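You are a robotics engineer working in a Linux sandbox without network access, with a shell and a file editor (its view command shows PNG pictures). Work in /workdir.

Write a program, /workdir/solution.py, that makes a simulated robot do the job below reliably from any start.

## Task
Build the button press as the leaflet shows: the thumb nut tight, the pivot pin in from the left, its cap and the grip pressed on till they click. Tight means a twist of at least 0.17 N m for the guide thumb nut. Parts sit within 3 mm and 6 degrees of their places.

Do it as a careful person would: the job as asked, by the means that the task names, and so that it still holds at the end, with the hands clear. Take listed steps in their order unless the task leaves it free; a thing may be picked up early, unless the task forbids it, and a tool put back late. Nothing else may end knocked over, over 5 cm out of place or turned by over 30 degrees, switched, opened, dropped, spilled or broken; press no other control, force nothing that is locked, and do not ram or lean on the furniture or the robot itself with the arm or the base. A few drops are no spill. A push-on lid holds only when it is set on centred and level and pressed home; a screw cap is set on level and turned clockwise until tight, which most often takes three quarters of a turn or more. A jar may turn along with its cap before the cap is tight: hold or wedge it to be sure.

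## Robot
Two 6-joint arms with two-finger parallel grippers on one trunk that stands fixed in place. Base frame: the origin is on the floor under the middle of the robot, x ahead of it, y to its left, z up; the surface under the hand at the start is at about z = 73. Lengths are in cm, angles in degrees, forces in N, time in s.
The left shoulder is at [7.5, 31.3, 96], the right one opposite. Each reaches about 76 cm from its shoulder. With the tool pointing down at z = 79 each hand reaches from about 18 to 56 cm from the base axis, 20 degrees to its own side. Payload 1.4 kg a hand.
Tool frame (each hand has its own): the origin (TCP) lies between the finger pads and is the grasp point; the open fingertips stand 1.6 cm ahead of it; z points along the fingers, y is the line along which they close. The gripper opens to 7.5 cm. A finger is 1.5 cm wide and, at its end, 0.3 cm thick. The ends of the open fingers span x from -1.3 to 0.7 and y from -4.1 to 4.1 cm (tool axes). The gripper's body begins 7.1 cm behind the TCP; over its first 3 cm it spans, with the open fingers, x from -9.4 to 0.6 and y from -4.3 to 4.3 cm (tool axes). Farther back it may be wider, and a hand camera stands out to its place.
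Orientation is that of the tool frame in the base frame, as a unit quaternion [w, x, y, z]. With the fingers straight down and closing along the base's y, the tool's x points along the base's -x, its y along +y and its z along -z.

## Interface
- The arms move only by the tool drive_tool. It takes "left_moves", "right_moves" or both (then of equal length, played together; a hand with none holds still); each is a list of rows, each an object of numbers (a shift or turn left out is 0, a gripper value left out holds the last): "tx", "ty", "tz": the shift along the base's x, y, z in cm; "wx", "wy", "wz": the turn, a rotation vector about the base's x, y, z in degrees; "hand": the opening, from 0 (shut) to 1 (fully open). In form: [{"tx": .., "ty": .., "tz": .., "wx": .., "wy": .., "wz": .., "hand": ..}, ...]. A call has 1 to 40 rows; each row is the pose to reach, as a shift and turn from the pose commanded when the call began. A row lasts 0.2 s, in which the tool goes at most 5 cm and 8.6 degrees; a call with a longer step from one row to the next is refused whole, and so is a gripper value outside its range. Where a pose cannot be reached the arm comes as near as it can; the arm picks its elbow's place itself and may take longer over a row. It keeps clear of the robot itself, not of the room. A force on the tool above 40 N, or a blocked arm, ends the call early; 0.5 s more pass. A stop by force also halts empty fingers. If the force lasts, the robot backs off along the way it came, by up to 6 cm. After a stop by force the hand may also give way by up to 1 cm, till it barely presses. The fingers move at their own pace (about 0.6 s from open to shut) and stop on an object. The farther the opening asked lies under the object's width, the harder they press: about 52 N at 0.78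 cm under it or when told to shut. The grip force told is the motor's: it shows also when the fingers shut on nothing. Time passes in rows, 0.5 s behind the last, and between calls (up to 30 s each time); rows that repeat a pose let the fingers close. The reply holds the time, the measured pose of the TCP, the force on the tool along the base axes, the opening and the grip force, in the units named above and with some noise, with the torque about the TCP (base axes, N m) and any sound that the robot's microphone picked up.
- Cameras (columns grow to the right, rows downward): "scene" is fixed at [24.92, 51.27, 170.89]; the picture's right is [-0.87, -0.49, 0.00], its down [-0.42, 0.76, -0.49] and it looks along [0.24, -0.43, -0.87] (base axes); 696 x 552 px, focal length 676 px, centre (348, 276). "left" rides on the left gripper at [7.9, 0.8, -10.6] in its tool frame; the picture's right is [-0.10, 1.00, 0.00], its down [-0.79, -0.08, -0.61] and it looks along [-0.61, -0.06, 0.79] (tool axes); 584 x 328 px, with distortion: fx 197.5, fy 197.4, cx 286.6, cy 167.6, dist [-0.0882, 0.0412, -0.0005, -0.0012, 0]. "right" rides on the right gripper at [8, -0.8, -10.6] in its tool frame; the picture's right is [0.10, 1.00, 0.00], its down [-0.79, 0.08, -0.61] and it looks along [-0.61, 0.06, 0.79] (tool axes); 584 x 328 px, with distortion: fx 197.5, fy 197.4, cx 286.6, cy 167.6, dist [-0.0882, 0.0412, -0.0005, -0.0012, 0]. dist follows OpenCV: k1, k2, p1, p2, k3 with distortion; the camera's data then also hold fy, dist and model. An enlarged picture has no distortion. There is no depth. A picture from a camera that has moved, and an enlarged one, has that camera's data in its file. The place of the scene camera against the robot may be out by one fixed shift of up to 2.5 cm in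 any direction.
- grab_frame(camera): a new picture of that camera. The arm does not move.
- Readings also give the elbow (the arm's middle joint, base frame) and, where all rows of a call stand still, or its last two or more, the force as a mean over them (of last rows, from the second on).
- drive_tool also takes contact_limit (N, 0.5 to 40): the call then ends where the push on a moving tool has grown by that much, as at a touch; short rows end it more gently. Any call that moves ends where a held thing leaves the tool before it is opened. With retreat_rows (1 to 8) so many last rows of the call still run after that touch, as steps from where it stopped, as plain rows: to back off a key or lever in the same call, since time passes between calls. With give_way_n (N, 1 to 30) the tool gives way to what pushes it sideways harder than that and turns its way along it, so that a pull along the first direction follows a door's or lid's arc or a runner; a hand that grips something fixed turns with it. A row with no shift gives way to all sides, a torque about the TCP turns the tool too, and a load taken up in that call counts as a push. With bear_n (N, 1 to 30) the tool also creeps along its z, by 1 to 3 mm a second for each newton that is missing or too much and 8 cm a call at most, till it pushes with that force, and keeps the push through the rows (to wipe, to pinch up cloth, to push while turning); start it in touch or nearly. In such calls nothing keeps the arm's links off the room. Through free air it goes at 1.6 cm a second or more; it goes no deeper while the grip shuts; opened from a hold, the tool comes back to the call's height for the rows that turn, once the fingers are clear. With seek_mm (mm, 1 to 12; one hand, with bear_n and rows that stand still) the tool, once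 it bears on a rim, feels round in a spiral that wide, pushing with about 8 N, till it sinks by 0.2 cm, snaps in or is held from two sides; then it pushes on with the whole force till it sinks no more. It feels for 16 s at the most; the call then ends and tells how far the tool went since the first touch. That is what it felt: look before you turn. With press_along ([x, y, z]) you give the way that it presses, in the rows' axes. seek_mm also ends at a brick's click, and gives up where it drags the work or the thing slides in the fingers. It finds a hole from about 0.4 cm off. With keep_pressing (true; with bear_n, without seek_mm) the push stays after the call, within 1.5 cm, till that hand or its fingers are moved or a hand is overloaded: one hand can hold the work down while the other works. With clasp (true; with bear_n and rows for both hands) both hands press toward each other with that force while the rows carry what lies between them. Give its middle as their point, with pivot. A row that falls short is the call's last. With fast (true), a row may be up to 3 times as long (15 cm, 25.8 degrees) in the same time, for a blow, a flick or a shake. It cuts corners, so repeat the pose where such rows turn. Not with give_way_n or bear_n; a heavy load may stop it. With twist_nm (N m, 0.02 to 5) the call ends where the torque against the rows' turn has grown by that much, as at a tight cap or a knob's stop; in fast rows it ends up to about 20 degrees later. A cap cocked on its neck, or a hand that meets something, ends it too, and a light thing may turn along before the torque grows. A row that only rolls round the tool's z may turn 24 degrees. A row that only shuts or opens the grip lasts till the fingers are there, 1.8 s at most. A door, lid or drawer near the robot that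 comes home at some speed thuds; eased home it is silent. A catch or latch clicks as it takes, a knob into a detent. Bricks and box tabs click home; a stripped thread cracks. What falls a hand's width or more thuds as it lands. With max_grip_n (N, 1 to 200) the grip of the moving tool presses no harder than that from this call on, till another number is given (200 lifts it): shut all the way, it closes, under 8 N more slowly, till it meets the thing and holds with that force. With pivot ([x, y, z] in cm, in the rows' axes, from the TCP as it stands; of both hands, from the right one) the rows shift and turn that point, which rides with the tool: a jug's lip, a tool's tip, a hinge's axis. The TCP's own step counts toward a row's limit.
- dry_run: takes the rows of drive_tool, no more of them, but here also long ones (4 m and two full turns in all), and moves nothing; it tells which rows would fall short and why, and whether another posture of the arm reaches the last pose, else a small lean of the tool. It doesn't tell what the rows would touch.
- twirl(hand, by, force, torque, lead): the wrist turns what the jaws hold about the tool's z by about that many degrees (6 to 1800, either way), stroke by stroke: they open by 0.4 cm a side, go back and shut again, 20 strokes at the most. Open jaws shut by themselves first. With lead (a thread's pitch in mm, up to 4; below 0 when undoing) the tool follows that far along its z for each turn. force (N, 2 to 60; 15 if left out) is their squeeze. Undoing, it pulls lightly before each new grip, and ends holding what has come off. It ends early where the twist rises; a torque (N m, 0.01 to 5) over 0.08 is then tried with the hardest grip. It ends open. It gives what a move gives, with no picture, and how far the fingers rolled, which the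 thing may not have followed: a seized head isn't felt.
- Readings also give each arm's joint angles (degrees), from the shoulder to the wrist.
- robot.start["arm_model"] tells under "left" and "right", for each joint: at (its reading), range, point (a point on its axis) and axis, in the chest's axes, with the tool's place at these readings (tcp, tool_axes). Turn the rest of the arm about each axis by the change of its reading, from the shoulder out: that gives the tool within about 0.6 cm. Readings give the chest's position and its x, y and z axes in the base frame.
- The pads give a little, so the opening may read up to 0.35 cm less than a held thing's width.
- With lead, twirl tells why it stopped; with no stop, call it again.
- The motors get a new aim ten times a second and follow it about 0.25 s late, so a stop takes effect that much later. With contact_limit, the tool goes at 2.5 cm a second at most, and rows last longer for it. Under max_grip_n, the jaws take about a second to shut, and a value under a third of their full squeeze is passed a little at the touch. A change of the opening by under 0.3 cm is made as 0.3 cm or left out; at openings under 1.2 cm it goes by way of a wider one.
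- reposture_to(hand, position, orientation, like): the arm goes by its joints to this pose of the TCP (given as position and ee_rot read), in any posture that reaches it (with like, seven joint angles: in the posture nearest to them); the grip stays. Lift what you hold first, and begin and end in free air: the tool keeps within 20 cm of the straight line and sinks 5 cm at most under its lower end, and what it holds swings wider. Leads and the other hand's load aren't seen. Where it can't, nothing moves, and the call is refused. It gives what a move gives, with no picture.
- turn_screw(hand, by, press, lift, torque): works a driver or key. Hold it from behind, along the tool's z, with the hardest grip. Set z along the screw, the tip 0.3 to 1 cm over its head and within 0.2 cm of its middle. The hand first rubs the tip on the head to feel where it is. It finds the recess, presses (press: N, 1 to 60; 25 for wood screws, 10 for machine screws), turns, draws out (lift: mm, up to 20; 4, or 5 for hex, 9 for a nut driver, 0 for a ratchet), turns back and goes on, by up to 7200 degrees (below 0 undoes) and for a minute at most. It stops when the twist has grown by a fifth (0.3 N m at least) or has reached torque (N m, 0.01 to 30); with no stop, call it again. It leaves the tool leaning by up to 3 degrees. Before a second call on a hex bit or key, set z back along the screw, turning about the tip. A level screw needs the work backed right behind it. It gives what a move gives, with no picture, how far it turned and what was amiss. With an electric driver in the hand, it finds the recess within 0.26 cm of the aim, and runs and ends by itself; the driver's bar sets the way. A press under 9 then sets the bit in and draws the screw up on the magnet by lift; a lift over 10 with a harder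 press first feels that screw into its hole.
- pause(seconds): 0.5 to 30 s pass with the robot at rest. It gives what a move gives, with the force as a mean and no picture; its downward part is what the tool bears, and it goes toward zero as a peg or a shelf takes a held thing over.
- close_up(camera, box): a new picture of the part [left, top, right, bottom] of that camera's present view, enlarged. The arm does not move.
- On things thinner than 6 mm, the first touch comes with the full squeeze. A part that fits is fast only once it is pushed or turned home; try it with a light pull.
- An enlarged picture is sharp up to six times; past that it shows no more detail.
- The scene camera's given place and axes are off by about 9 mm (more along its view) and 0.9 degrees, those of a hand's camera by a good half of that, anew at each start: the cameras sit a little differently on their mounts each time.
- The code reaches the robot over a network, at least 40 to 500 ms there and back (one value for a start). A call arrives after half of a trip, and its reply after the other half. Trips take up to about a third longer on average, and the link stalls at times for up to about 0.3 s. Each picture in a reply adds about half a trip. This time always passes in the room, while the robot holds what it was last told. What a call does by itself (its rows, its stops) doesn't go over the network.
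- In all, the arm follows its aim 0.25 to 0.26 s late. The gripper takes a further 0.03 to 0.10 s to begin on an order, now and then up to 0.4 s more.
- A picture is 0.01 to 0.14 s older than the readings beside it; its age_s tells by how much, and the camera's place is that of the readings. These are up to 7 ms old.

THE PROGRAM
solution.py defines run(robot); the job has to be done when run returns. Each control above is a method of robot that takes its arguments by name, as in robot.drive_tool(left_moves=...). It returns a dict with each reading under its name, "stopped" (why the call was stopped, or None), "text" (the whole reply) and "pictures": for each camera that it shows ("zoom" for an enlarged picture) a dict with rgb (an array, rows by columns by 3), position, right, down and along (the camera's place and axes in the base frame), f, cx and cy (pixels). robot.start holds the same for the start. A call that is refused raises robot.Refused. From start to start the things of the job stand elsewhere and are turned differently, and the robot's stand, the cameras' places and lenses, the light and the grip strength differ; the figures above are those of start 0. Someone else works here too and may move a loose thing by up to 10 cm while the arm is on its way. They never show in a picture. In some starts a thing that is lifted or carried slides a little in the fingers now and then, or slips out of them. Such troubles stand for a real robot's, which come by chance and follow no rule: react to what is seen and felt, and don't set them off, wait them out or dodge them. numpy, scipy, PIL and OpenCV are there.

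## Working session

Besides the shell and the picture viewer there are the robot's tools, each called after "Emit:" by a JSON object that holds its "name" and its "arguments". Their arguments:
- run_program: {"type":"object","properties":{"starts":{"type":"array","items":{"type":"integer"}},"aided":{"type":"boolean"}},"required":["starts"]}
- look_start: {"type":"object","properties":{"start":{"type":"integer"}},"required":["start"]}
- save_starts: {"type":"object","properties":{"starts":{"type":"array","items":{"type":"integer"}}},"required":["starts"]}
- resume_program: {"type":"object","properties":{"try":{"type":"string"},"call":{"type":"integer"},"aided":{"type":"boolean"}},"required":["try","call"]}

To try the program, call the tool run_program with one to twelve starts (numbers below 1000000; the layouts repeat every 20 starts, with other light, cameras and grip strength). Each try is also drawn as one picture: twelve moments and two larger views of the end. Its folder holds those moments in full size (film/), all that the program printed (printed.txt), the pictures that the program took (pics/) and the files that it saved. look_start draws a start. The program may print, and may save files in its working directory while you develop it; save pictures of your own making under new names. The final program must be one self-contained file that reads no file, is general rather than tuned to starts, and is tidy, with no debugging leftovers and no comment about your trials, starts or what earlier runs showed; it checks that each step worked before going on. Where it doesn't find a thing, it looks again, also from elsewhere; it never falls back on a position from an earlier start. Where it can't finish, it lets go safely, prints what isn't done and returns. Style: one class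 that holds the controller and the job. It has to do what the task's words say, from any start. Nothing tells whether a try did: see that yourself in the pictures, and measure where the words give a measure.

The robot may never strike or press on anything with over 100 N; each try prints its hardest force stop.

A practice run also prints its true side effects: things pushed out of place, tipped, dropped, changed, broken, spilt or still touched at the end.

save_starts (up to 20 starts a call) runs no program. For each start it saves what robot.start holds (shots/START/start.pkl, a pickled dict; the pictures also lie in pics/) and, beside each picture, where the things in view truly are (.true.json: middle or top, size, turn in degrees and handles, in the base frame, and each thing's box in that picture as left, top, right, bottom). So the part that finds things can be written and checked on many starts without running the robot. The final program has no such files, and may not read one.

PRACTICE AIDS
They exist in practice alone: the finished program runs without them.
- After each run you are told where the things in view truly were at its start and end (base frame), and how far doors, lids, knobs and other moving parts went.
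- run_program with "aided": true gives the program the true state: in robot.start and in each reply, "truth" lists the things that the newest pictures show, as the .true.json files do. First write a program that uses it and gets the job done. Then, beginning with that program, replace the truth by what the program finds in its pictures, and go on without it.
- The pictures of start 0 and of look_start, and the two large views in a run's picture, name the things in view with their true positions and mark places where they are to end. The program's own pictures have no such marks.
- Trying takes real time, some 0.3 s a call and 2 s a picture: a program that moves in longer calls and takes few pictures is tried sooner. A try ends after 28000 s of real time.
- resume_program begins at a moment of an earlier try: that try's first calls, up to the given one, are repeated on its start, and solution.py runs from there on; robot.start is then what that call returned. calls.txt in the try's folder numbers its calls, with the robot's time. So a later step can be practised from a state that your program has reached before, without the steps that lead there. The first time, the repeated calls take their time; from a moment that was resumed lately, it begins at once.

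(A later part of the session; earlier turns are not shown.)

Emit:
{"name": "run_program", "arguments": {"starts": [87,89,100,102,103,105,110,111,112,115,116,117], "aided": true}}

```text
start 87: the program ran to its end; ended at 1358 s after 820 calls; force stops 0; side effects: press guide on the floor; picture: runs/047_start87/film.png
truly, at the start (base frame, cm): press frame middle [62.1, -14.6, 85.1], turned -94.0 degrees; lower die middle [44.4, 2.3, 76.4], turned -109.0 degrees; guide bush middle [41.7, 24.5, 74.8], turned 120.0 degrees; return spring middle [43.9, -10.9, 74.2], turned -163.0 degrees; press ram middle [55.9, 24.8, 78.0], turned 96.0 degrees; press lever middle [43.7, -34.9, 74.0], turned 4.0 degrees; pivot pin middle [46.3, 7.5, 77.0], turned -109.0 degrees; edge guide middle [67.7, -38.6, 74.1], turned -23.0 degrees; pivot cap middle [45.4, -21.1, 73.8], turned 81.0 degrees; lever grip middle [55.1, -44.2, 74.4], turned 36.0 degrees; guide thumb nut middle [54.9, -32.3, 73.9], turned -132.0 degrees
truly, at the end (base frame, cm): press frame middle [47.2, -14.6, 85.1], turned -86.0 degrees; lower die middle [42.8, -13.2, 78.9], turned 16.0 degrees; guide bush middle [41.7, 24.5, 74.8], turned 120.0 degrees; return spring middle [38.3, -34.0, 74.2], turned -96.0 degrees; press ram middle [55.9, 24.8, 78.0], turned 96.0 degrees; press lever middle [39.4, -42.1, 74.0], turned -43.0 degrees; pivot pin middle [46.1, 7.2, 77.0], turned -110.0 degrees; edge guide middle [-3.0, -47.2, 1.1], turned -149.0 degrees; pivot cap middle [46.9, -58.0, 73.8], turned 38.0 degrees; lever grip middle [55.1, -44.2, 74.4], turned 36.0 degrees; guide thumb nut middle [54.9, -32.3, 73.9], turned -132.0 degrees
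Trying again, as the guide slipped out of the right hand
Trying again, as the guide slipped out of the right hand
Trying again, as the guide could not be taken
Trying again, as the guide could not be taken
Trying again, as the guide could not be taken
Stopped, as the guide could not be taken
Not done: guide, nut, bush, spring, ram, lever, pin, cap, grip

start 89: the program ran to its end; ended at 2505 s after 1511 calls; force stops 0; side effects: none; picture: runs/047_start89/film.png
truly, at the start (base frame, cm): press frame middle [62.0, -15.2, 85.1], turned -19.0 degrees; lower die middle [51.5, 6.7, 76.4], turned -73.0 degrees; guide bush middle [36.7, 31.6, 74.8], turned -108.0 degrees; return spring middle [37.0, 15.2, 74.2], turned -69.0 degrees; press ram middle [32.7, 25.1, 78.0], turned -40.0 degrees; press lever middle [37.0, -31.6, 74.0], turned -13.0 degrees; pivot pin middle [49.8, 12.0, 77.0], turned -73.0 degrees; edge guide middle [61.1, -42.3, 74.1], turned -95.0 degrees; pivot cap middle [44.8, -9.8, 73.8], turned 96.0 degrees; lever grip middle [53.1, -51.1, 74.4], turned 3.0 degrees; guide thumb nut middle [56.3, -33.6, 73.9], turned 155.0 degrees; die block middle [49.8, 12.0, 74.6], turned -73.0 degrees; torn waist middle [39.0, -81.0, 74.7], turned -90.0 degrees
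truly, at the end (base frame, cm): press frame middle [47.6, -11.8, 85.1], turned -88.0 degrees; lower die middle [43.3, -10.2, 78.9], turned 51.0 degrees; guide bush middle [43.3, -10.3, 89.5], turned -95.0 degrees; return spring middle [43.2, -10.4, 92.5], turned 12.0 degrees; press ram middle [43.3, -10.3, 89.7], turned -78.0 degrees; press lever middle [41.3, -10.3, 95.7], turned -88.0 degrees; pivot pin middle [48.9, -9.9, 95.7], turned 2.0 degrees; edge guide middle [43.6, -16.5, 79.8], turned -88.0 degrees; pivot cap middle [49.0, -12.9, 95.7], turned -178.0 degrees; lever grip middle [32.3, -10.6, 95.6], turned 96.0 degrees; guide thumb nut middle [43.6, -16.8, 80.2], turned 176.0 degrees
Trying again, as the ram or its place is not seen
Trying again, as the spring is not at its place
Trying again, as the spring slipped out of the left hand
The press is built.

start 100: the program ran to its end; ended at 1491 s after 899 calls; force stops 0; side effects: none; picture: runs/047_start100/film.png
truly, at the start (base frame, cm): press frame middle [53.7, 4.1, 85.1], turned -170.0 degrees; lower die middle [50.7, 23.6, 76.4], turned -101.0 degrees; guide bush middle [65.9, 26.4, 74.8], turned -135.0 degrees; return spring middle [32.4, 13.0, 74.2], turned -112.0 degrees; press ram middle [35.1, 36.2, 78.0], turned 2.0 degrees; press lever middle [40.7, -22.8, 74.0], turned -1.0 degrees; pivot pin middle [51.8, 29.0, 77.0], turned -101.0 degrees; edge guide middle [58.5, -18.9, 74.1], turned -127.0 degrees; pivot cap middle [46.7, -23.6, 73.8], turned -147.0 degrees; lever grip middle [43.1, -39.2, 74.4], turned 68.0 degrees; guide thumb nut middle [49.5, -29.1, 73.9], turned 0.0 degrees; die block middle [51.8, 29.0, 74.6], turned -101.0 degrees; torn waist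 middle [39.0, -71.0, 74.7], turned -90.0 degrees; new waist middle [50.0, -71.0, 74.7], turned -90.0 degrees
truly, at the end (base frame, cm): press frame middle [45.3, -7.0, 85.1], turned -85.0 degrees; lower die middle [41.0, -5.6, 78.9], turned -157.0 degrees; guide bush middle [40.9, -5.5, 89.5], turned -166.0 degrees; return spring middle [40.8, -5.5, 92.5], turned -167.0 degrees; press ram middle [40.8, -5.5, 89.7], turned -74.0 degrees; press lever middle [38.9, -5.8, 95.7], turned -85.0 degrees; pivot pin middle [46.4, -5.0, 95.7], turned -175.0 degrees; edge guide middle [41.4, -11.9, 79.8], turned -85.0 degrees; pivot cap middle [46.7, -7.9, 95.7], turned -175.0 degrees; lever grip middle [30.0, -6.5, 95.6], turned 102.0 degrees; guide thumb nut middle [41.5, -12.2, 80.2], turned 26.0 degrees
The press is built.

start 102: the program ran to its end; ended at 1410 s after 867 calls; force stops 0; side effects: none; picture: runs/047_start102/film.png
truly, at the start (base frame, cm): press frame middle [55.3, -4.8, 85.1], turned -90.0 degrees; lower die middle [60.2, 15.4, 76.4], turned -63.0 degrees; guide bush middle [36.0, 6.5, 74.8], turned -124.0 degrees; return spring middle [46.9, 12.0, 74.2], turned -127.0 degrees; press ram middle [37.9, 29.9, 78.0], turned -144.0 degrees; press lever middle [43.3, -29.5, 74.0], turned 17.0 degrees; pivot pin middle [57.7, 20.2, 77.0], turned -63.0 degrees; edge guide middle [33.1, -31.0, 74.1], turned 118.0 degrees; pivot cap middle [65.2, -19.9, 73.8], turned -95.0 degrees; lever grip middle [56.0, -34.9, 74.4], turned 178.0 degrees; guide thumb nut middle [50.7, -23.4, 73.9], turned -113.0 degrees; die block middle [57.7, 20.2, 74.6], turned -63.0 degrees
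truly, at the end (base frame, cm): press frame middle [47.7, -5.0, 85.1], turned -86.0 degrees; lower die middle [43.3, -3.5, 78.9], turned 57.0 degrees; guide bush middle [43.2, -3.5, 89.5], turned -100.0 degrees; return spring middle [43.1, -3.4, 92.5], turned -116.0 degrees; press ram middle [43.2, -3.5, 89.7], turned 175.0 degrees; press lever middle [41.3, -3.7, 95.7], turned -86.0 degrees; pivot pin middle [48.8, -3.0, 95.7], turned 4.0 degrees; edge guide middle [43.8, -9.8, 79.8], turned -87.0 degrees; pivot cap middle [49.1, -6.0, 95.7], turned -176.0 degrees; lever grip middle [32.4, -4.3, 95.6], turned -87.0 degrees; guide thumb nut middle [43.8, -10.1, 80.2], turned -126.0 degrees
The press is built.

start 103: the program ran to its end; ended at 1731 s after 1105 calls; force stops 0; side effects: none; picture: runs/047_start103/film.png
truly, at the start (base frame, cm): press frame middle [49.3, -12.7, 85.1], turned -87.0 degrees; lower die middle [45.3, 7.1, 76.4], turned -87.0 degrees; guide bush middle [34.0, 21.4, 74.8], turned -100.0 degrees; return spring middle [29.9, -4.2, 74.2], turned 41.0 degrees; press ram middle [52.9, 21.7, 78.0], turned 144.0 degrees; press lever middle [34.8, -25.6, 74.0], turned -2.0 degrees; pivot pin middle [45.1, 12.6, 77.0], turned -87.0 degrees; edge guide middle [39.9, -54.3, 74.1], turned -12.0 degrees; pivot cap middle [49.3, -30.1, 73.8], turned 38.0 degrees; lever grip middle [56.9, -38.7, 74.4], turned 19.0 degrees; guide thumb nut middle [32.7, -42.9, 73.9], turned -13.0 degrees; die block middle [45.1, 12.6, 74.6], turned -87.0 degrees
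truly, at the end (base frame, cm): press frame middle [49.3, -12.7, 85.1], turned -87.0 degrees; lower die middle [45.0, -11.2, 78.9], turned 26.0 degrees; guide bush middle [45.0, -11.2, 89.5], turned -149.0 degrees; return spring middle [50.7, -14.8, 79.8], turned 38.0 degrees; press ram middle [37.3, 2.7, 78.0], turned 59.0 degrees; press lever middle [34.8, -25.6, 74.0], turned -2.0 degrees; pivot pin middle [45.2, 12.5, 77.0], turned -87.0 degrees; edge guide middle [45.4, -17.4, 79.8], turned -89.0 degrees; pivot cap middle [49.3, -30.1, 73.8], turned 38.0 degrees; lever grip middle [56.9, -38.7, 74.4], turned 19.0 degrees; guide thumb nut middle [45.3, -17.8, 80.2], turned -56.0 degrees; die block middle [45.2, 12.5, 74.6], turned -87.0 degrees; leaflet middle [77.5, 7.7, 86.3], turned -99.0 degrees
Trying again, as the guide slipped out of the right hand
Trying again, as the guide slipped out of the right hand
Trying again, as the nut slipped out of the right hand
Trying again, as the ram is not in the spring
Trying again, as the ram is nowhere to be seen
Trying again, as the ram or its place is not seen
Trying again, as the spring is not at its place
CRASH solution.py", line 2804, in persist
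    self.recover(trouble)
    ~~~~~~~~~~~~^^^^^^^^^
  File "solution.py", line 2980, in recover
    if s.troubles>PATIENCE: raise RuntimeError('too many troubles')
                            ^^^^^^^^^^^^^^^^^^^^^^^^^^^^^^^^^^^^^^^
RuntimeError: too many troubles

start 105: the program ran to its end; ended at 1857 s after 1087 calls; force stops 0; side effects: none; picture: runs/047_start105/film.png
truly, at the start (base frame, cm): press frame middle [63.6, -10.0, 85.1], turned -15.0 degrees; lower die middle [61.2, 9.7, 76.4], turned -84.0 degrees; guide bush middle [33.8, 4.1, 74.8], turned -1.0 degrees; return spring middle [36.3, 32.0, 74.2], turned 33.0 degrees; press ram middle [46.9, 33.1, 78.0], turned -10.0 degrees; press lever middle [42.7, -19.4, 74.0], turned -5.0 degrees; pivot pin middle [60.6, 15.1, 77.0], turned -84.0 degrees; edge guide middle [52.9, -29.7, 74.1], turned -59.0 degrees; pivot cap middle [35.1, -29.2, 73.8], turned 150.0 degrees; lever grip middle [38.6, -41.7, 74.4], turned -132.0 degrees; guide thumb nut middle [43.2, -34.5, 73.9], turned -172.0 degrees; die block middle [60.6, 15.1, 74.6], turned -84.0 degrees
truly, at the end (base frame, cm): press frame middle [47.4, -9.8, 85.1], turned -85.0 degrees; lower die middle [43.1, -8.3, 78.9], turned 22.0 degrees; guide bush middle [43.0, -8.3, 89.5], turned -40.0 degrees; return spring middle [42.9, -8.3, 92.5], turned -26.0 degrees; press ram middle [42.9, -8.3, 89.7], turned -65.0 degrees; press lever middle [41.1, -8.5, 95.7], turned -86.0 degrees; pivot pin middle [48.6, -7.8, 95.7], turned 5.0 degrees; edge guide middle [43.6, -14.6, 79.8], turned -86.0 degrees; pivot cap middle [48.8, -10.7, 95.7], turned 5.0 degrees; lever grip middle [32.1, -9.3, 95.6], turned 96.0 degrees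; guide thumb nut middle [43.6, -15.0, 80.2], turned -145.0 degrees
The press is built.

start 110: the program ran to its end; ended at 2294 s after 1754 calls; force stops 0; side effects: none; picture: runs/047_start110/film.png
truly, at the start (base frame, cm): press frame middle [60.0, -12.8, 85.1], turned -9.0 degrees; lower die middle [55.7, 10.9, 76.4], turned -82.0 degrees; guide bush middle [39.9, 30.4, 74.8], turned 153.0 degrees; return spring middle [42.3, 12.7, 74.2], turned 146.0 degrees; press ram middle [32.1, 29.3, 78.0], turned -123.0 degrees; press lever middle [34.5, -27.6, 74.0], turned 0.0 degrees; pivot pin middle [54.9, 16.4, 77.0], turned -82.0 degrees; edge guide middle [42.1, -13.2, 74.1], turned -92.0 degrees; pivot cap middle [31.7, -5.8, 73.8], turned -27.0 degrees; lever grip middle [45.9, -31.4, 74.4], turned -54.0 degrees; guide thumb nut middle [40.9, -22.7, 73.9], turned 36.0 degrees; die block middle [54.9, 16.4, 74.6], turned -82.0 degrees
truly, at the end (base frame, cm): press frame middle [47.9, -8.1, 85.1], turned -86.0 degrees; lower die middle [43.6, -6.6, 78.9], turned -138.0 degrees; guide bush middle [43.5, -6.7, 89.5], turned 122.0 degrees; return spring middle [43.4, -6.7, 92.5], turned 105.0 degrees; press ram middle [43.5, -6.7, 89.7], turned -124.0 degrees; press lever middle [41.6, -6.7, 95.7], turned -87.0 degrees; pivot pin middle [49.1, -6.1, 95.7], turned 4.0 degrees; edge guide middle [44.0, -12.9, 79.8], turned -85.0 degrees; pivot cap middle [49.3, -9.1, 95.7], turned 4.0 degrees; lever grip middle [35.6, -7.6, 76.1], turned 65.0 degrees; guide thumb nut middle [44.1, -13.2, 80.2], turned 26.0 degrees; die block middle [54.7, 16.5, 74.6], turned -82.0 degrees
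Trying again, as the grip slipped out of the right hand
Trying again, as the guide slipped out of the right hand
Trying again, as the ram sticks
Trying again, as the grip is not at its place
Trying again, as there is no way to take the grip
Trying again, as there is no way to take the grip
Trying again, as there is no way to take the grip
CRASH solution.py", line 2804, in persist
    self.recover(trouble)
    ~~~~~~~~~~~~^^^^^^^^^
  File "solution.py", line 2980, in recover
    if s.troubles>PATIENCE: raise RuntimeError('too many troubles')
                            ^^^^^^^^^^^^^^^^^^^^^^^^^^^^^^^^^^^^^^^
RuntimeError: too many troubles

start 111: the program ran to its end; ended at 1699 s after 1066 calls; force stops 0; side effects: none; picture: runs/047_start111/film.png
truly, at the start (base frame, cm): press frame middle [65.4, -14.0, 85.1], turned -92.0 degrees; lower die middle [55.7, 18.9, 76.4], turned -104.0 degrees; guide bush middle [38.1, 18.3, 74.8], turned -114.0 degrees; return spring middle [42.3, -9.7, 74.2], turned -27.0 degrees; press ram middle [62.5, 28.8, 78.0], turned -42.0 degrees; press lever middle [32.5, -24.1, 74.0], turned -6.0 degrees; pivot pin middle [57.1, 24.2, 77.0], turned -104.0 degrees; edge guide middle [53.4, 7.2, 74.1], turned -171.0 degrees; pivot cap middle [37.0, -14.0, 73.8], turned 0.0 degrees; lever grip middle [59.0, -41.0, 74.4], turned 118.0 degrees; guide thumb nut middle [48.3, -20.8, 73.9], turned -177.0 degrees; torn waist middle [39.0, -76.0, 74.7], turned -90.0 degrees; pink coat button middle [61.2, 58.2, 74.2], turned 146.0 degrees
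truly, at the end (base frame, cm): press frame middle [48.2, -11.0, 85.1], turned -85.0 degrees; lower die middle [43.8, -9.7, 78.9], turned -146.0 degrees; guide bush middle [43.9, -9.6, 89.5], turned -143.0 degrees; return spring middle [43.9, -9.6, 92.5], turned -44.0 degrees; press ram middle [43.9, -9.6, 89.7], turned -86.0 degrees; press lever middle [41.9, -9.8, 95.7], turned -85.0 degrees; pivot pin middle [49.4, -9.0, 95.7], turned 5.0 degrees; edge guide middle [44.4, -15.9, 79.8], turned -86.0 degrees; pivot cap middle [49.6, -11.9, 95.7], turned 5.0 degrees; lever grip middle [32.9, -10.6, 95.6], turned -86.0 degrees; guide thumb nut middle [44.4, -16.2, 80.2], turned -78.0 degrees
The press is built.

start 112: the program ran to its end; ended at 539 s after 430 calls; force stops 0; side effects: none; picture: runs/047_start112/film.png
truly, at the start (base frame, cm): press frame middle [54.0, -9.7, 85.1], turned -91.0 degrees; lower die middle [47.6, 16.0, 76.4], turned -117.0 degrees; guide bush middle [38.1, 2.4, 74.8], turned 161.0 degrees; return spring middle [53.1, 6.9, 74.2], turned -116.0 degrees; press ram middle [59.6, 26.8, 78.0], turned 88.0 degrees; press lever middle [41.1, -35.8, 74.0], turned -2.0 degrees; pivot pin middle [50.1, 20.9, 77.0], turned -117.0 degrees; edge guide middle [59.1, -28.4, 74.1], turned 142.0 degrees; pivot cap middle [42.8, -23.5, 73.8], turned -103.0 degrees; lever grip middle [51.7, -53.9, 74.4], turned -112.0 degrees; guide thumb nut middle [58.4, -36.2, 73.9], turned -70.0 degrees; die block middle [50.1, 20.9, 74.6], turned -117.0 degrees; pink coat button middle [61.2, 53.2, 74.2], turned 146.0 degrees; blue coat button middle [61.3, 57.5, 74.2], turned -82.0 degrees; torn waist middle [39.0, -81.0,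 74.7], turned -90.0 degrees
truly, at the end (base frame, cm): press frame middle [49.1, -14.5, 85.1], turned -60.0 degrees; lower die middle [44.5, -15.1, 78.9], turned -165.0 degrees; guide bush middle [37.9, 11.6, 74.8], turned -100.0 degrees; return spring middle [53.1, 6.9, 74.2], turned -116.0 degrees; press ram middle [59.6, 26.8, 78.0], turned 88.0 degrees; press lever middle [41.1, -35.8, 74.0], turned -2.0 degrees; pivot pin middle [50.1, 20.9, 77.0], turned -118.0 degrees; edge guide middle [47.6, -20.6, 79.8], turned -60.0 degrees; pivot cap middle [39.0, -57.1, 73.8], turned -7.0 degrees; lever grip middle [51.7, -53.9, 74.4], turned -112.0 degrees; guide thumb nut middle [47.8, -20.8, 80.8], turned -17.0 degrees
Trying again, as the nut is beside its place
Trying again, as there is no way to take the nut
Trying again, as there is no way to take the nut
Trying again, as there is no way to take the nut
Trying again, as there is no way to take the nut
Stopped, as there is no way to take the nut
Not done: nut, bush, spring, ram, lever, pin, cap, grip

start 115: the program ran to its end; ended at 1631 s after 989 calls; force stops 0; side effects: none; picture: runs/047_start115/film.png
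truly, at the start (base frame, cm): press frame middle [52.6, -16.3, 85.1], turned -79.0 degrees; lower die middle [45.0, 1.7, 76.4], turned -114.0 degrees; guide bush middle [45.9, 20.4, 74.8], turned -98.0 degrees; return spring middle [60.1, 26.6, 74.2], turned 177.0 degrees; press ram middle [58.4, 13.9, 78.0], turned -147.0 degrees; press lever middle [34.6, -44.0, 74.0], turned 17.0 degrees; pivot pin middle [47.3, 6.7, 77.0], turned -114.0 degrees; edge guide middle [44.2, -37.2, 74.1], turned 140.0 degrees; pivot cap middle [66.5, -33.7, 73.8], turned 165.0 degrees; lever grip middle [58.5, -42.4, 74.4], turned 90.0 degrees; guide thumb nut middle [53.4, -33.8, 73.9], turned 26.0 degrees; pink coat button middle [61.2, 43.2, 74.2], turned 146.0 degrees; blue coat button middle [61.3, 47.5, 74.2], turned -82.0 degrees
truly, at the end (base frame, cm): press frame middle [47.5, -13.9, 85.1], turned -84.0 degrees; lower die middle [43.1, -12.5, 78.9], turned 12.0 degrees; guide bush middle [43.1, -12.5, 89.5], turned -117.0 degrees; return spring middle [43.0, -12.5, 92.5], turned 130.0 degrees; press ram middle [43.1, -12.5, 89.7], turned -176.0 degrees; press lever middle [41.1, -12.8, 95.7], turned -84.0 degrees; pivot pin middle [48.6, -11.9, 95.7], turned 6.0 degrees; edge guide middle [43.8, -18.8, 79.8], turned -84.0 degrees; pivot cap middle [48.9, -14.8, 95.7], turned 5.0 degrees; lever grip middle [32.2, -13.8, 95.6], turned 111.0 degrees; guide thumb nut middle [43.8, -19.1, 80.2], turned 59.0 degrees
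The press is built.

start 116: the program ran to its end; ended at 1705 s after 1037 calls; force stops 0; side effects: none; picture: runs/047_start116/film.png
truly, at the start (base frame, cm): press frame middle [55.1, -12.9, 85.1], turned -2.0 degrees; lower die middle [51.3, 4.0, 76.4], turned -94.0 degrees; guide bush middle [50.9, 24.2, 74.8], turned 82.0 degrees; return spring middle [36.5, 13.7, 74.2], turned -118.0 degrees; press ram middle [38.2, 28.6, 78.0], turned -142.0 degrees; press lever middle [34.6, -31.0, 74.0], turned -6.0 degrees; pivot pin middle [51.8, 9.5, 77.0], turned -94.0 degrees; edge guide middle [27.6, -13.2, 74.1], turned 139.0 degrees; pivot cap middle [37.8, -13.0, 73.8], turned 56.0 degrees; lever grip middle [30.7, -46.8, 74.4], turned 118.0 degrees; guide thumb nut middle [47.7, -42.8, 73.9], turned 169.0 degrees; die block middle [51.8, 9.5, 74.6], turned -94.0 degrees; leaflet middle [71.0, 21.1, 86.3], turned -86.0 degrees
truly, at the end (base frame, cm): press frame middle [47.6, -13.4, 85.1], turned -87.0 degrees; lower die middle [43.3, -11.9, 78.9], turned -112.0 degrees; guide bush middle [43.2, -11.9, 89.5], turned 52.0 degrees; return spring middle [43.1, -11.8, 92.5], turned -159.0 degrees; press ram middle [43.2, -11.8, 89.7], turned 161.0 degrees; press lever middle [41.3, -12.1, 95.7], turned -87.0 degrees; pivot pin middle [48.8, -11.5, 95.7], turned 3.0 degrees; edge guide middle [43.6, -18.2, 79.8], turned -87.0 degrees; pivot cap middle [49.0, -14.4, 95.7], turned 3.0 degrees; lever grip middle [32.3, -12.6, 95.6], turned -87.0 degrees; guide thumb nut middle [43.7, -18.5, 80.2], turned -154.0 degrees
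Trying again, as the lever slipped out of the right hand
Trying again, as the lever slipped out of the right hand
The press is built.

start 117: the program ran to its end; ended at 2070 s after 975 calls; force stops 0; side effects: none; picture: runs/047_start117/film.png
truly, at the start (base frame, cm): press frame middle [46.9, -14.5, 85.1], turned 179.0 degrees; lower die middle [50.1, 7.4, 76.4], turned -98.0 degrees; guide bush middle [29.4, -17.5, 74.8], turned -23.0 degrees; return spring middle [58.7, -0.2, 74.2], turned -152.0 degrees; press ram middle [43.1, 24.6, 78.0], turned 123.0 degrees; press lever middle [30.1, -39.1, 74.0], turned -28.0 degrees; pivot pin middle [50.9, 12.9, 77.0], turned -98.0 degrees; edge guide middle [42.3, -54.4, 74.1], turned -64.0 degrees; pivot cap middle [32.9, -23.1, 73.8], turned 143.0 degrees; lever grip middle [53.5, -41.7, 74.4], turned 109.0 degrees; guide thumb nut middle [45.8, -47.0, 73.9], turned -127.0 degrees; die block middle [50.9, 12.9, 74.6], turned -98.0 degrees
truly, at the end (base frame, cm): press frame middle [49.6, -9.8, 85.1], turned -85.0 degrees; lower die middle [45.2, -8.3, 78.9], turned 16.0 degrees; guide bush middle [45.1, -8.3, 89.5], turned -70.0 degrees; return spring middle [45.0, -8.3, 92.5], turned 177.0 degrees; press ram middle [45.1, -8.3, 89.7], turned 88.0 degrees; press lever middle [43.2, -8.4, 95.7], turned -87.0 degrees; pivot pin middle [50.7, -7.8, 95.7], turned 5.0 degrees; edge guide middle [45.7, -14.7, 79.8], turned -85.0 degrees; pivot cap middle [51.0, -10.7, 95.7], turned 5.0 degrees; lever grip middle [34.2, -8.9, 95.6], turned -87.0 degrees; guide thumb nut middle [45.8, -15.0, 80.2], turned -71.0 degrees
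The press is built.
```

```bash
cd /workdir; grep -v "^   v\|twist\|settle" runs/047_start112/log.txt | sed 's/ lag .*//; s/real=[0-9]* cpu=[0-9]*//' | cut -c1-170 | head -70
```

```text
[#4 t=8 ] find_frame [] None
[#30 t=69 ] take_bearings [] None
[#78 t=141 ] inspect_loose ['die'] None
[#80 t=143 ] inspect_loose ['pin'] None
[#89 t=151 ] inspect_loose ['ram'] None
[#89 t=151 ] survey 53 pics; sought ['die', 'guide', 'nut', 'bush', 'spring', 'ram', 'lever', 'pin', 'cap', 'grip', 'block'] errors {'bush': 1.5, 'spring': 1.9, 'block': 
[#90 t=151 ] CHECKPOINT ready call 90
[#101 t=157 ] survey 10 pics; sought [] errors {'bush': 1.5, 'spring': 1.9, 'block': 1.9, 'pin': 2.1, 'die': 1.7, 'ram': 2.1} frame [ 55.11 -10.63 -91.95] ([54.0, -9.7], 
[#101 t=157 ] plan bush left 0 w 2.8 skew 0 cost 0.0 (array([39., 11.]), array([0., 0., 1.]))
[#114 t=181 ] take left bush True gap 2.68 [-46.  48.  84.  49.   0. -94.]
[#120 t=193 ] set_down ['left'] None
[#131 t=199 ] survey 10 pics; sought [] errors {'spring': 1.9, 'block': 1.9, 'pin': 2.1, 'die': 1.7, 'ram': 2.1, 'bush': 1.7} frame [ 55.11 -10.63 -91.95] ([54.0, -9.7], 
[#131 t=199 ] plan cap right 0 w 2.02 skew 0 cost 0.0 (array([ 39., -58.]), array([0., 0., 1.]))
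[#141 t=215 ] take right cap True gap 1.87 [   2.   38.  106.   36.    1. -102.]
[#147 t=226 ] set_down ['right'] None
[#158 t=231 ] survey 10 pics; sought [] errors {'spring': 1.9, 'block': 1.9, 'pin': 2.1, 'die': 1.7, 'ram': 2.1, 'bush': 1.7} frame [ 55.11 -10.63 -91.95] ([54.0, -9.7], 
[#158 t=231 ] haul from [ 55.11 -10.63 -91.95] ([54.0, -9.7], -91.0, 0) to [ 47.63 -10.78 -86.22] 9
[#158 t=231 ]   grasp right [ 0.   0.2 15.8] tilt 60.0 spin 180.0 9 to [ 47.63 -10.78 -86.22] effort 0.48
   drag True off [-0.   0.5  0.2 -0.8 -0.2 -0.3] lead [ 1.  -4.1  0.6 -0.6 -3.1  1.9] F [-11.  -2.  12.] [-0.4  0.2 -0.2] gap 3.98
   drag True off [ 0.3  0.6 -0.3 -1.3  0.1 -0.6] lead [ 1.3 -2.8 -0.1 -0.5 -1.5  0.5] F [-12.  -0.  12.] [-0.3  0.  -0. ] gap 3.98
   drag True off [ 0.3  0.7 -0.5 -1.5  0.4 -0.8] lead [ 0.2 -1.  -1.2  0.3 -1.8  0.6] F [-12.  -0.  12.] [-0.3  0.  -0. ] gap 3.98
   drag True off [-0.1 -0.1  0.1 -0.1 -0.1  0.1] lead [ 0.1  0.3  0.2 -0.  -0.1 -0.2] F [-0. -0.  0.] [-0.  0. -0.] gap 3.98
[#170 t=256 ] hauled [ 47.2  -10.54 -85.57] ([46.1, -9.7], -84.0, 0)
[#179 t=262 ] survey 8 pics; sought [] errors {'spring': 1.9, 'block': 1.9, 'pin': 2.1, 'die': 1.7, 'ram': 2.2, 'bush': 1.7} frame [ 47.23 -10.5  -85.08] ([46.1, -9.7], -
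[#179 t=262 ] CHECKPOINT home call 179
[#179 t=262 ] STEP die
[#179 t=262 ] plan die left 35 w 2.4 skew 0 cost 2.3 None
[#187 t=280 ] take left die True gap 2.26 [-36.  50.  90.  39.  35. -95.]
   #229 rock [-0.17  0.05  1.  ] -> [-0.15  0.04  0.91  1.26  0.29  0.18]
   #230 rock [-0.15  0.04  0.91] -> [-0.    0.03  1.    0.92 -0.11 -0.1 ]
[#273 t=345 ] enter ['left'] None
   #274 lower [-0.21 -0.19  0.41] -> [-0.27 -0.13 -0.02  0.22  0.6   0.1 ]
[#274 t=346 ] lower ['left'] True
[#281 t=350 ] leave ['left'] None
[#286 t=365 ] see_seated ['die'] True
[#286 t=365 ] DONE die (array([-0.  ,  0.01,  5.9 ]), 0, -153.0)
[#286 t=365 ] CHECKPOINT die call 286
[#295 t=372 ] survey 8 pics; sought [] errors {'spring': 1.9, 'block': 1.9, 'pin': 2.1, 'ram': 2.3, 'bush': 1.7} frame [ 47.22 -10.61 -85.1 ] ([46.1, -9.7], -84.0, 0)
[#295 t=372 ] STEP guide
[#295 t=372 ] plan guide right 30 w 4.4 skew 0 cost 2.4 (array([ 51.03, -31.35]), array([0., 0., 1.]))
[#307 t=390 ] take right guide True gap 4.37 [  2.  66.  59.  35. -19. -37.]
[#313 t=403 ] set_down ['right'] None
[#313 t=403 ] plan guide right 25 w 4.4 skew 0 cost 0.2 None
[#323 t=419 ] take right guide True gap 4.37 [-12.  64.  69.  57.  24. -71.]
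   #332 rock [ 0.14 -0.17  1.93] -> [ 0.26 -0.22  0.82 -0.43 -1.3   0.05]
[#332 t=432 ] enter ['right'] None
   #333 lower [ 0.26 -0.22  0.82] -> [ 0.24 -0.2  -0.17 -0.27  0.1  -0.1 ]
[#333 t=433 ] lower ['right'] True
[#338 t=437 ] leave ['right'] None
[#342 t=442 ] see_seated ['guide'] True
[#342 t=442 ] DONE guide (array([ 6.33, -0.05,  6.8 ]), 0, -84.0)
[#342 t=442 ] CHECKPOINT guide call 342
[#350 t=448 ] survey 7 pics; sought [] errors {'spring': 1.9, 'block': 1.9, 'pin': 2.1, 'ram': 2.3, 'bush': 1.7} frame [ 47.24 -10.58 -85.07] ([46.1, -9.7], -84.0, 0)
[#350 t=448 ] STEP nut
[#350 t=448 ] plan nut right 15 w 2.53 skew 0 cost 0.6 None
[#362 t=465 ] take right nut True gap 2.34 [ -17.   70.   50.   59.   15. -103.]
   #380 rock [0.15 0.1  1.38] -> [-0.12  0.15  0.55  0.7  -0.5   0.31]
[#380 t=488 ] enter ['right'] None
[#380 t=488 ] lower ['right'] True
[#384 t=488 ] leave TROUBLE the nut is beside its place
[#384 t=488 ] TROUBLE nut the nut is beside its place
[#391 t=502 ] set_down ['right'] None
[#391 t=502 ] recover [Trouble('the nut is beside its place')] None
[#396 t=513 ] find_frame [] None
[#402 t=513 ] survey 9 pics; sought [] errors {'spring': 1.9, 'block': 1.9, 'pin': 2.1, 'ram': 2.2, 'bush': 1.7, 'nut': 7.4} frame [ 50.04 -15.38 -60.91] ([49.1, -14.5], 
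[#402 t=513 ] STEP nut
[#402 t=513 ] CHECKPOINT fail_plan_402 call 402
[#402 t=513 ] TROUBLE nut there is no way to take the nut
[#402 t=513 ] recover [Trouble('there is no way to take the nut')] None
[#409 t=513 ] survey 7 pics; sought [] errors {'spring': 1.9, 'block': 1.9, 'pin': 2.1, 'ram': 2.2, 'bush': 1.7, 'nut': 7.4} frame [ 50.04 -15.38 -60.92] ([49.1, -14.5], 
```

```bash
cd /workdir; grep -v "^   v\|twist\|settle\|drag" runs/047_start87/log.txt | sed 's/ lag .*//; s/real=[0-9]* cpu=[0-9]*//' | cut -c1-170 | head -90
```

```text
[#4 t=9 ] find_frame [] None
[#30 t=79 ] take_bearings [] None
[#47 t=79 ] survey 16 pics; sought ['die', 'guide', 'nut', 'bush', 'spring', 'ram', 'lever', 'pin', 'cap', 'grip', 'block'] errors {} frame [ 62.7  -14.23 -93.75] ([62.1,
[#48 t=79 ] CHECKPOINT ready call 48
[#61 t=79 ] survey 13 pics; sought [] errors {} frame [ 62.7  -14.23 -93.75] ([62.1, -14.6], -94.0, 0)
[#61 t=79 ] plan lever right 0 w 1.6 skew 0 cost 0.1 (array([ 46.22, -36.68]), array([0., 0., 1.]))
[#70 t=135 ] take right lever True gap 1.6 [  3.  40. 105.  37.   0.  91.]
[#76 t=147 ] set_down ['right'] None
[#90 t=153 ] survey 13 pics; sought [] errors {} frame [ 62.7  -14.23 -93.75] ([62.1, -14.6], -94.0, 0)
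[#90 t=153 ] plan cap right 15 w 2.02 skew 0 cost 0.0 (array([ 48., -58.]), array([-0.,  0.,  1.]))
[#101 t=177 ] take right cap True gap 1.88 [ 13.  41. 100.  25.  -1.  -3.]
[#107 t=190 ] set_down ['right'] None
[#121 t=194 ] survey 13 pics; sought [] errors {} frame [ 62.7  -14.23 -93.75] ([62.1, -14.6], -94.0, 0)
[#121 t=194 ] plan spring right 0 w 2.2 skew 0 cost 0.0 (array([ 39., -34.]), array([0., 0., 1.]))
[#130 t=220 ] take right spring True gap 2.16 [ 21.  48.  89.  43.  -0. -91.]
[#136 t=232 ] set_down ['right'] None
[#150 t=238 ] survey 13 pics; sought [] errors {} frame [ 62.7  -14.23 -93.75] ([62.1, -14.6], -94.0, 0)
[#150 t=238 ] haul from [ 62.7  -14.23 -93.75] ([62.1, -14.6], -94.0, 0) to [ 47.95 -14.07 -84.2 ] 17
[#150 t=238 ]   grasp right [ 0.   0.2 15.8] tilt 40.0 spin 180.0 17 to [ 47.95 -14.07 -84.2 ] effort 0.54
[#163 t=273 ] hauled [ 47.46 -14.27 -84.44] ([47.2, -14.6], -86.0, 0)
[#176 t=278 ] survey 12 pics; sought [] errors {} frame [ 47.79 -14.42 -85.09] ([47.2, -14.6], -86.0, 0)
[#176 t=278 ] CHECKPOINT home call 176
[#176 t=278 ] STEP die
[#176 t=278 ] plan die right 35 w 2.4 skew 0 cost 1.5 None
[#186 t=306 ] take right die True gap 2.24 [ 56.  60.  71.  48. -34.  95.]
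   #199 rock [0.08 0.11 1.16] -> [ 0.13  0.09  1.12  0.2  -1.19 -0.28]
   #224 rock [-0.06  0.1   1.16] -> [-0.12 -0.12  0.17  0.08  1.06  0.21]
[#224 t=361 ] enter ['right'] None
   #225 lower [-0.12 -0.12  0.17] -> [-0.05 -0.07  0.09 -0.02  0.1   0.05]
[#225 t=362 ] lower ['right'] True
[#232 t=369 ] leave ['right'] None
[#235 t=371 ] see_seated ['die'] True
[#235 t=371 ] DONE die (array([ 0.05, -0.04,  5.9 ]), 0, 16.0)
[#235 t=371 ] CHECKPOINT die call 235
[#248 t=386 ] survey 11 pics; sought [] errors {} frame [ 47.63 -14.45 -84.92] ([47.2, -14.6], -86.0, 0)
[#248 t=386 ] STEP guide
[#248 t=386 ] plan guide right 40 w 4.4 skew 0 cost 2.7 (array([ 48.22, -48.73]), array([-0.,  0.,  1.]))
[#259 t=410 ] take right guide True gap 4.37 [ -5.  62.  68.  13. -11. -13.]
[#265 t=424 ] set_down ['right'] None
[#265 t=424 ] plan guide right 20 w 4.4 skew 0 cost 0.4 None
[#277 t=439 ] take right guide True gap 4.37 [-16.  68.  57.  65. -18.  62.]
   ! #278 drive_tool stopped in row 6 (right hand): the held thing left the tool; the commanded pose is now the measured one ['stopped in row 6 (right hand): the held thi
[#278 t=442 ] forget ['guide'] None
[#278 t=442 ] CHECKPOINT fail_travel_278 call 278
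[#278 t=442 ] TROUBLE guide the guide slipped out of the right hand
[#278 t=442 ] recover [Lost('the guide slipped out of the right hand')] None
[#315 t=544 ] inspect_loose ['guide'] None
[#315 t=544 ] survey 35 pics; sought ['guide'] errors {} frame [ 47.63 -14.46 -84.94] ([47.2, -14.6], -86.0, 0)
[#315 t=544 ] STEP guide
[#315 t=544 ] plan guide right 20 w 4.4 skew 0 cost 1.4 None
[#327 t=567 ] take right guide True gap 4.37 [-15.  65.  59.  64. -17.  61.]
   ! #328 drive_tool stopped in row 19 (right hand): the held thing left the tool; the commanded pose is now the measured one ['heard: thud', 'stopped in row 19 (right ha
[#328 t=572 ] forget ['guide'] None
[#328 t=572 ] CHECKPOINT fail_travel_328 call 328
[#328 t=572 ] TROUBLE guide the guide slipped out of the right hand
[#328 t=572 ] recover [Lost('the guide slipped out of the right hand')] None
   ! #329 drive_tool None ['heard: thud']
[#365 t=671 ] inspect_loose ['guide'] None
[#365 t=671 ] survey 35 pics; sought ['guide'] errors {'guide': 45.7} frame [ 47.64 -14.47 -84.95] ([47.2, -14.6], -86.0, 0)
[#365 t=671 ] STEP guide
[#367 t=683 ] forget ['guide'] None
[#367 t=683 ] take right guide False gap 6.38 [  2.  18. 143.  19.  45.  89.]
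[#367 t=683 ] tumble ['guide'] None
[#426 t=854 ] refute ['guide'] None
[#426 t=854 ] inspect_loose ['guide'] None
[#433 t=876 ] inspect_loose ['guide'] None
[#433 t=876 ] survey 60 pics; sought ['guide'] errors {'guide': 90.9} frame [ 47.64 -14.48 -84.96] ([47.2, -14.6], -86.0, 0)
[#443 t=894 ] take left guide False gap 7.48 [ -7.  62.  54.  48. -25. -56.]
[#443 t=894 ] tumble ['guide'] None
[#455 t=908 ] take left guide False gap 7.45 [ -7.  61.  55.  47. -25. -56.]
[#455 t=908 ] tumble ['guide'] None
[#468 t=922 ] take left guide False gap 7.48 [ -7.  61.  55.  47. -26. -56.]
[#468 t=922 ] tumble ['guide'] None
[#479 t=934 ] take left guide False gap 7.45 [ -7.  61.  53.  48. -25. -56.]
[#479 t=934 ] tumble ['guide'] None
[#492 t=949 ] take left guide False gap 7.5 [ -7.  62.  53.  48. -25. -56.]
[#492 t=949 ] tumble ['guide'] None
[#502 t=961 ] take left guide False gap 7.5 [ -7.  62.  54.  48. -26. -56.]
[#502 t=961 ] tumble ['guide'] None
[#515 t=976 ] take left guide False gap 7.5 [ -7.  61.  55.  47. -24. -55.]
[#515 t=976 ] tumble ['guide'] None
[#515 t=976 ] TROUBLE guide the guide could not be taken
[#515 t=976 ] recover [Trouble('the guide could not be taken')] None
[#528 t=988 ] survey 11 pics; sought [] errors {'guide': 90.9} frame [ 47.64 -14.48 -84.96] ([47.2, -14.6], -86.0, 0)
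[#528 t=988 ] STEP guide
[#536 t=1011 ] take left guide False gap 7.5 [ -7.  62.  54.  48. -26. -56.]
[#536 t=1011 ] tumble ['guide'] None
[#547 t=1023 ] take left guide False gap 7.5 [ -7.  62.  54.  48. -25. -56.]
[#547 t=1023 ] tumble ['guide'] None
[#557 t=1035 ] take left guide False gap 7.5 [ -7.  61.  54.  48. -26. -56.]
```

```bash
cd /workdir; ls; wc -l src/*; ls runs | tail -30
```

```text
build.py
dev
pics
res.sh
runs
shots
solution.py
src
start0
   252 src/a_space.py
   326 src/b_vision.py
   316 src/c_things.py
   630 src/d_core.py
   285 src/e_find.py
   527 src/f_parts.py
   148 src/g_haul.py
   353 src/h_job.py
  2837 total
045_start66
045_start67
045_start69
045_start71
045_start73
045_start74
045_start77
045_start79
046_start81
046_start82
046_start84
046_start86
046_start87
046_start88
046_start89
046_start93
046_start94
046_start99
047_start100
047_start102
047_start103
047_start105
047_start110
047_start111
047_start112
047_start115
047_start116
047_start117
047_start87
047_start89
```

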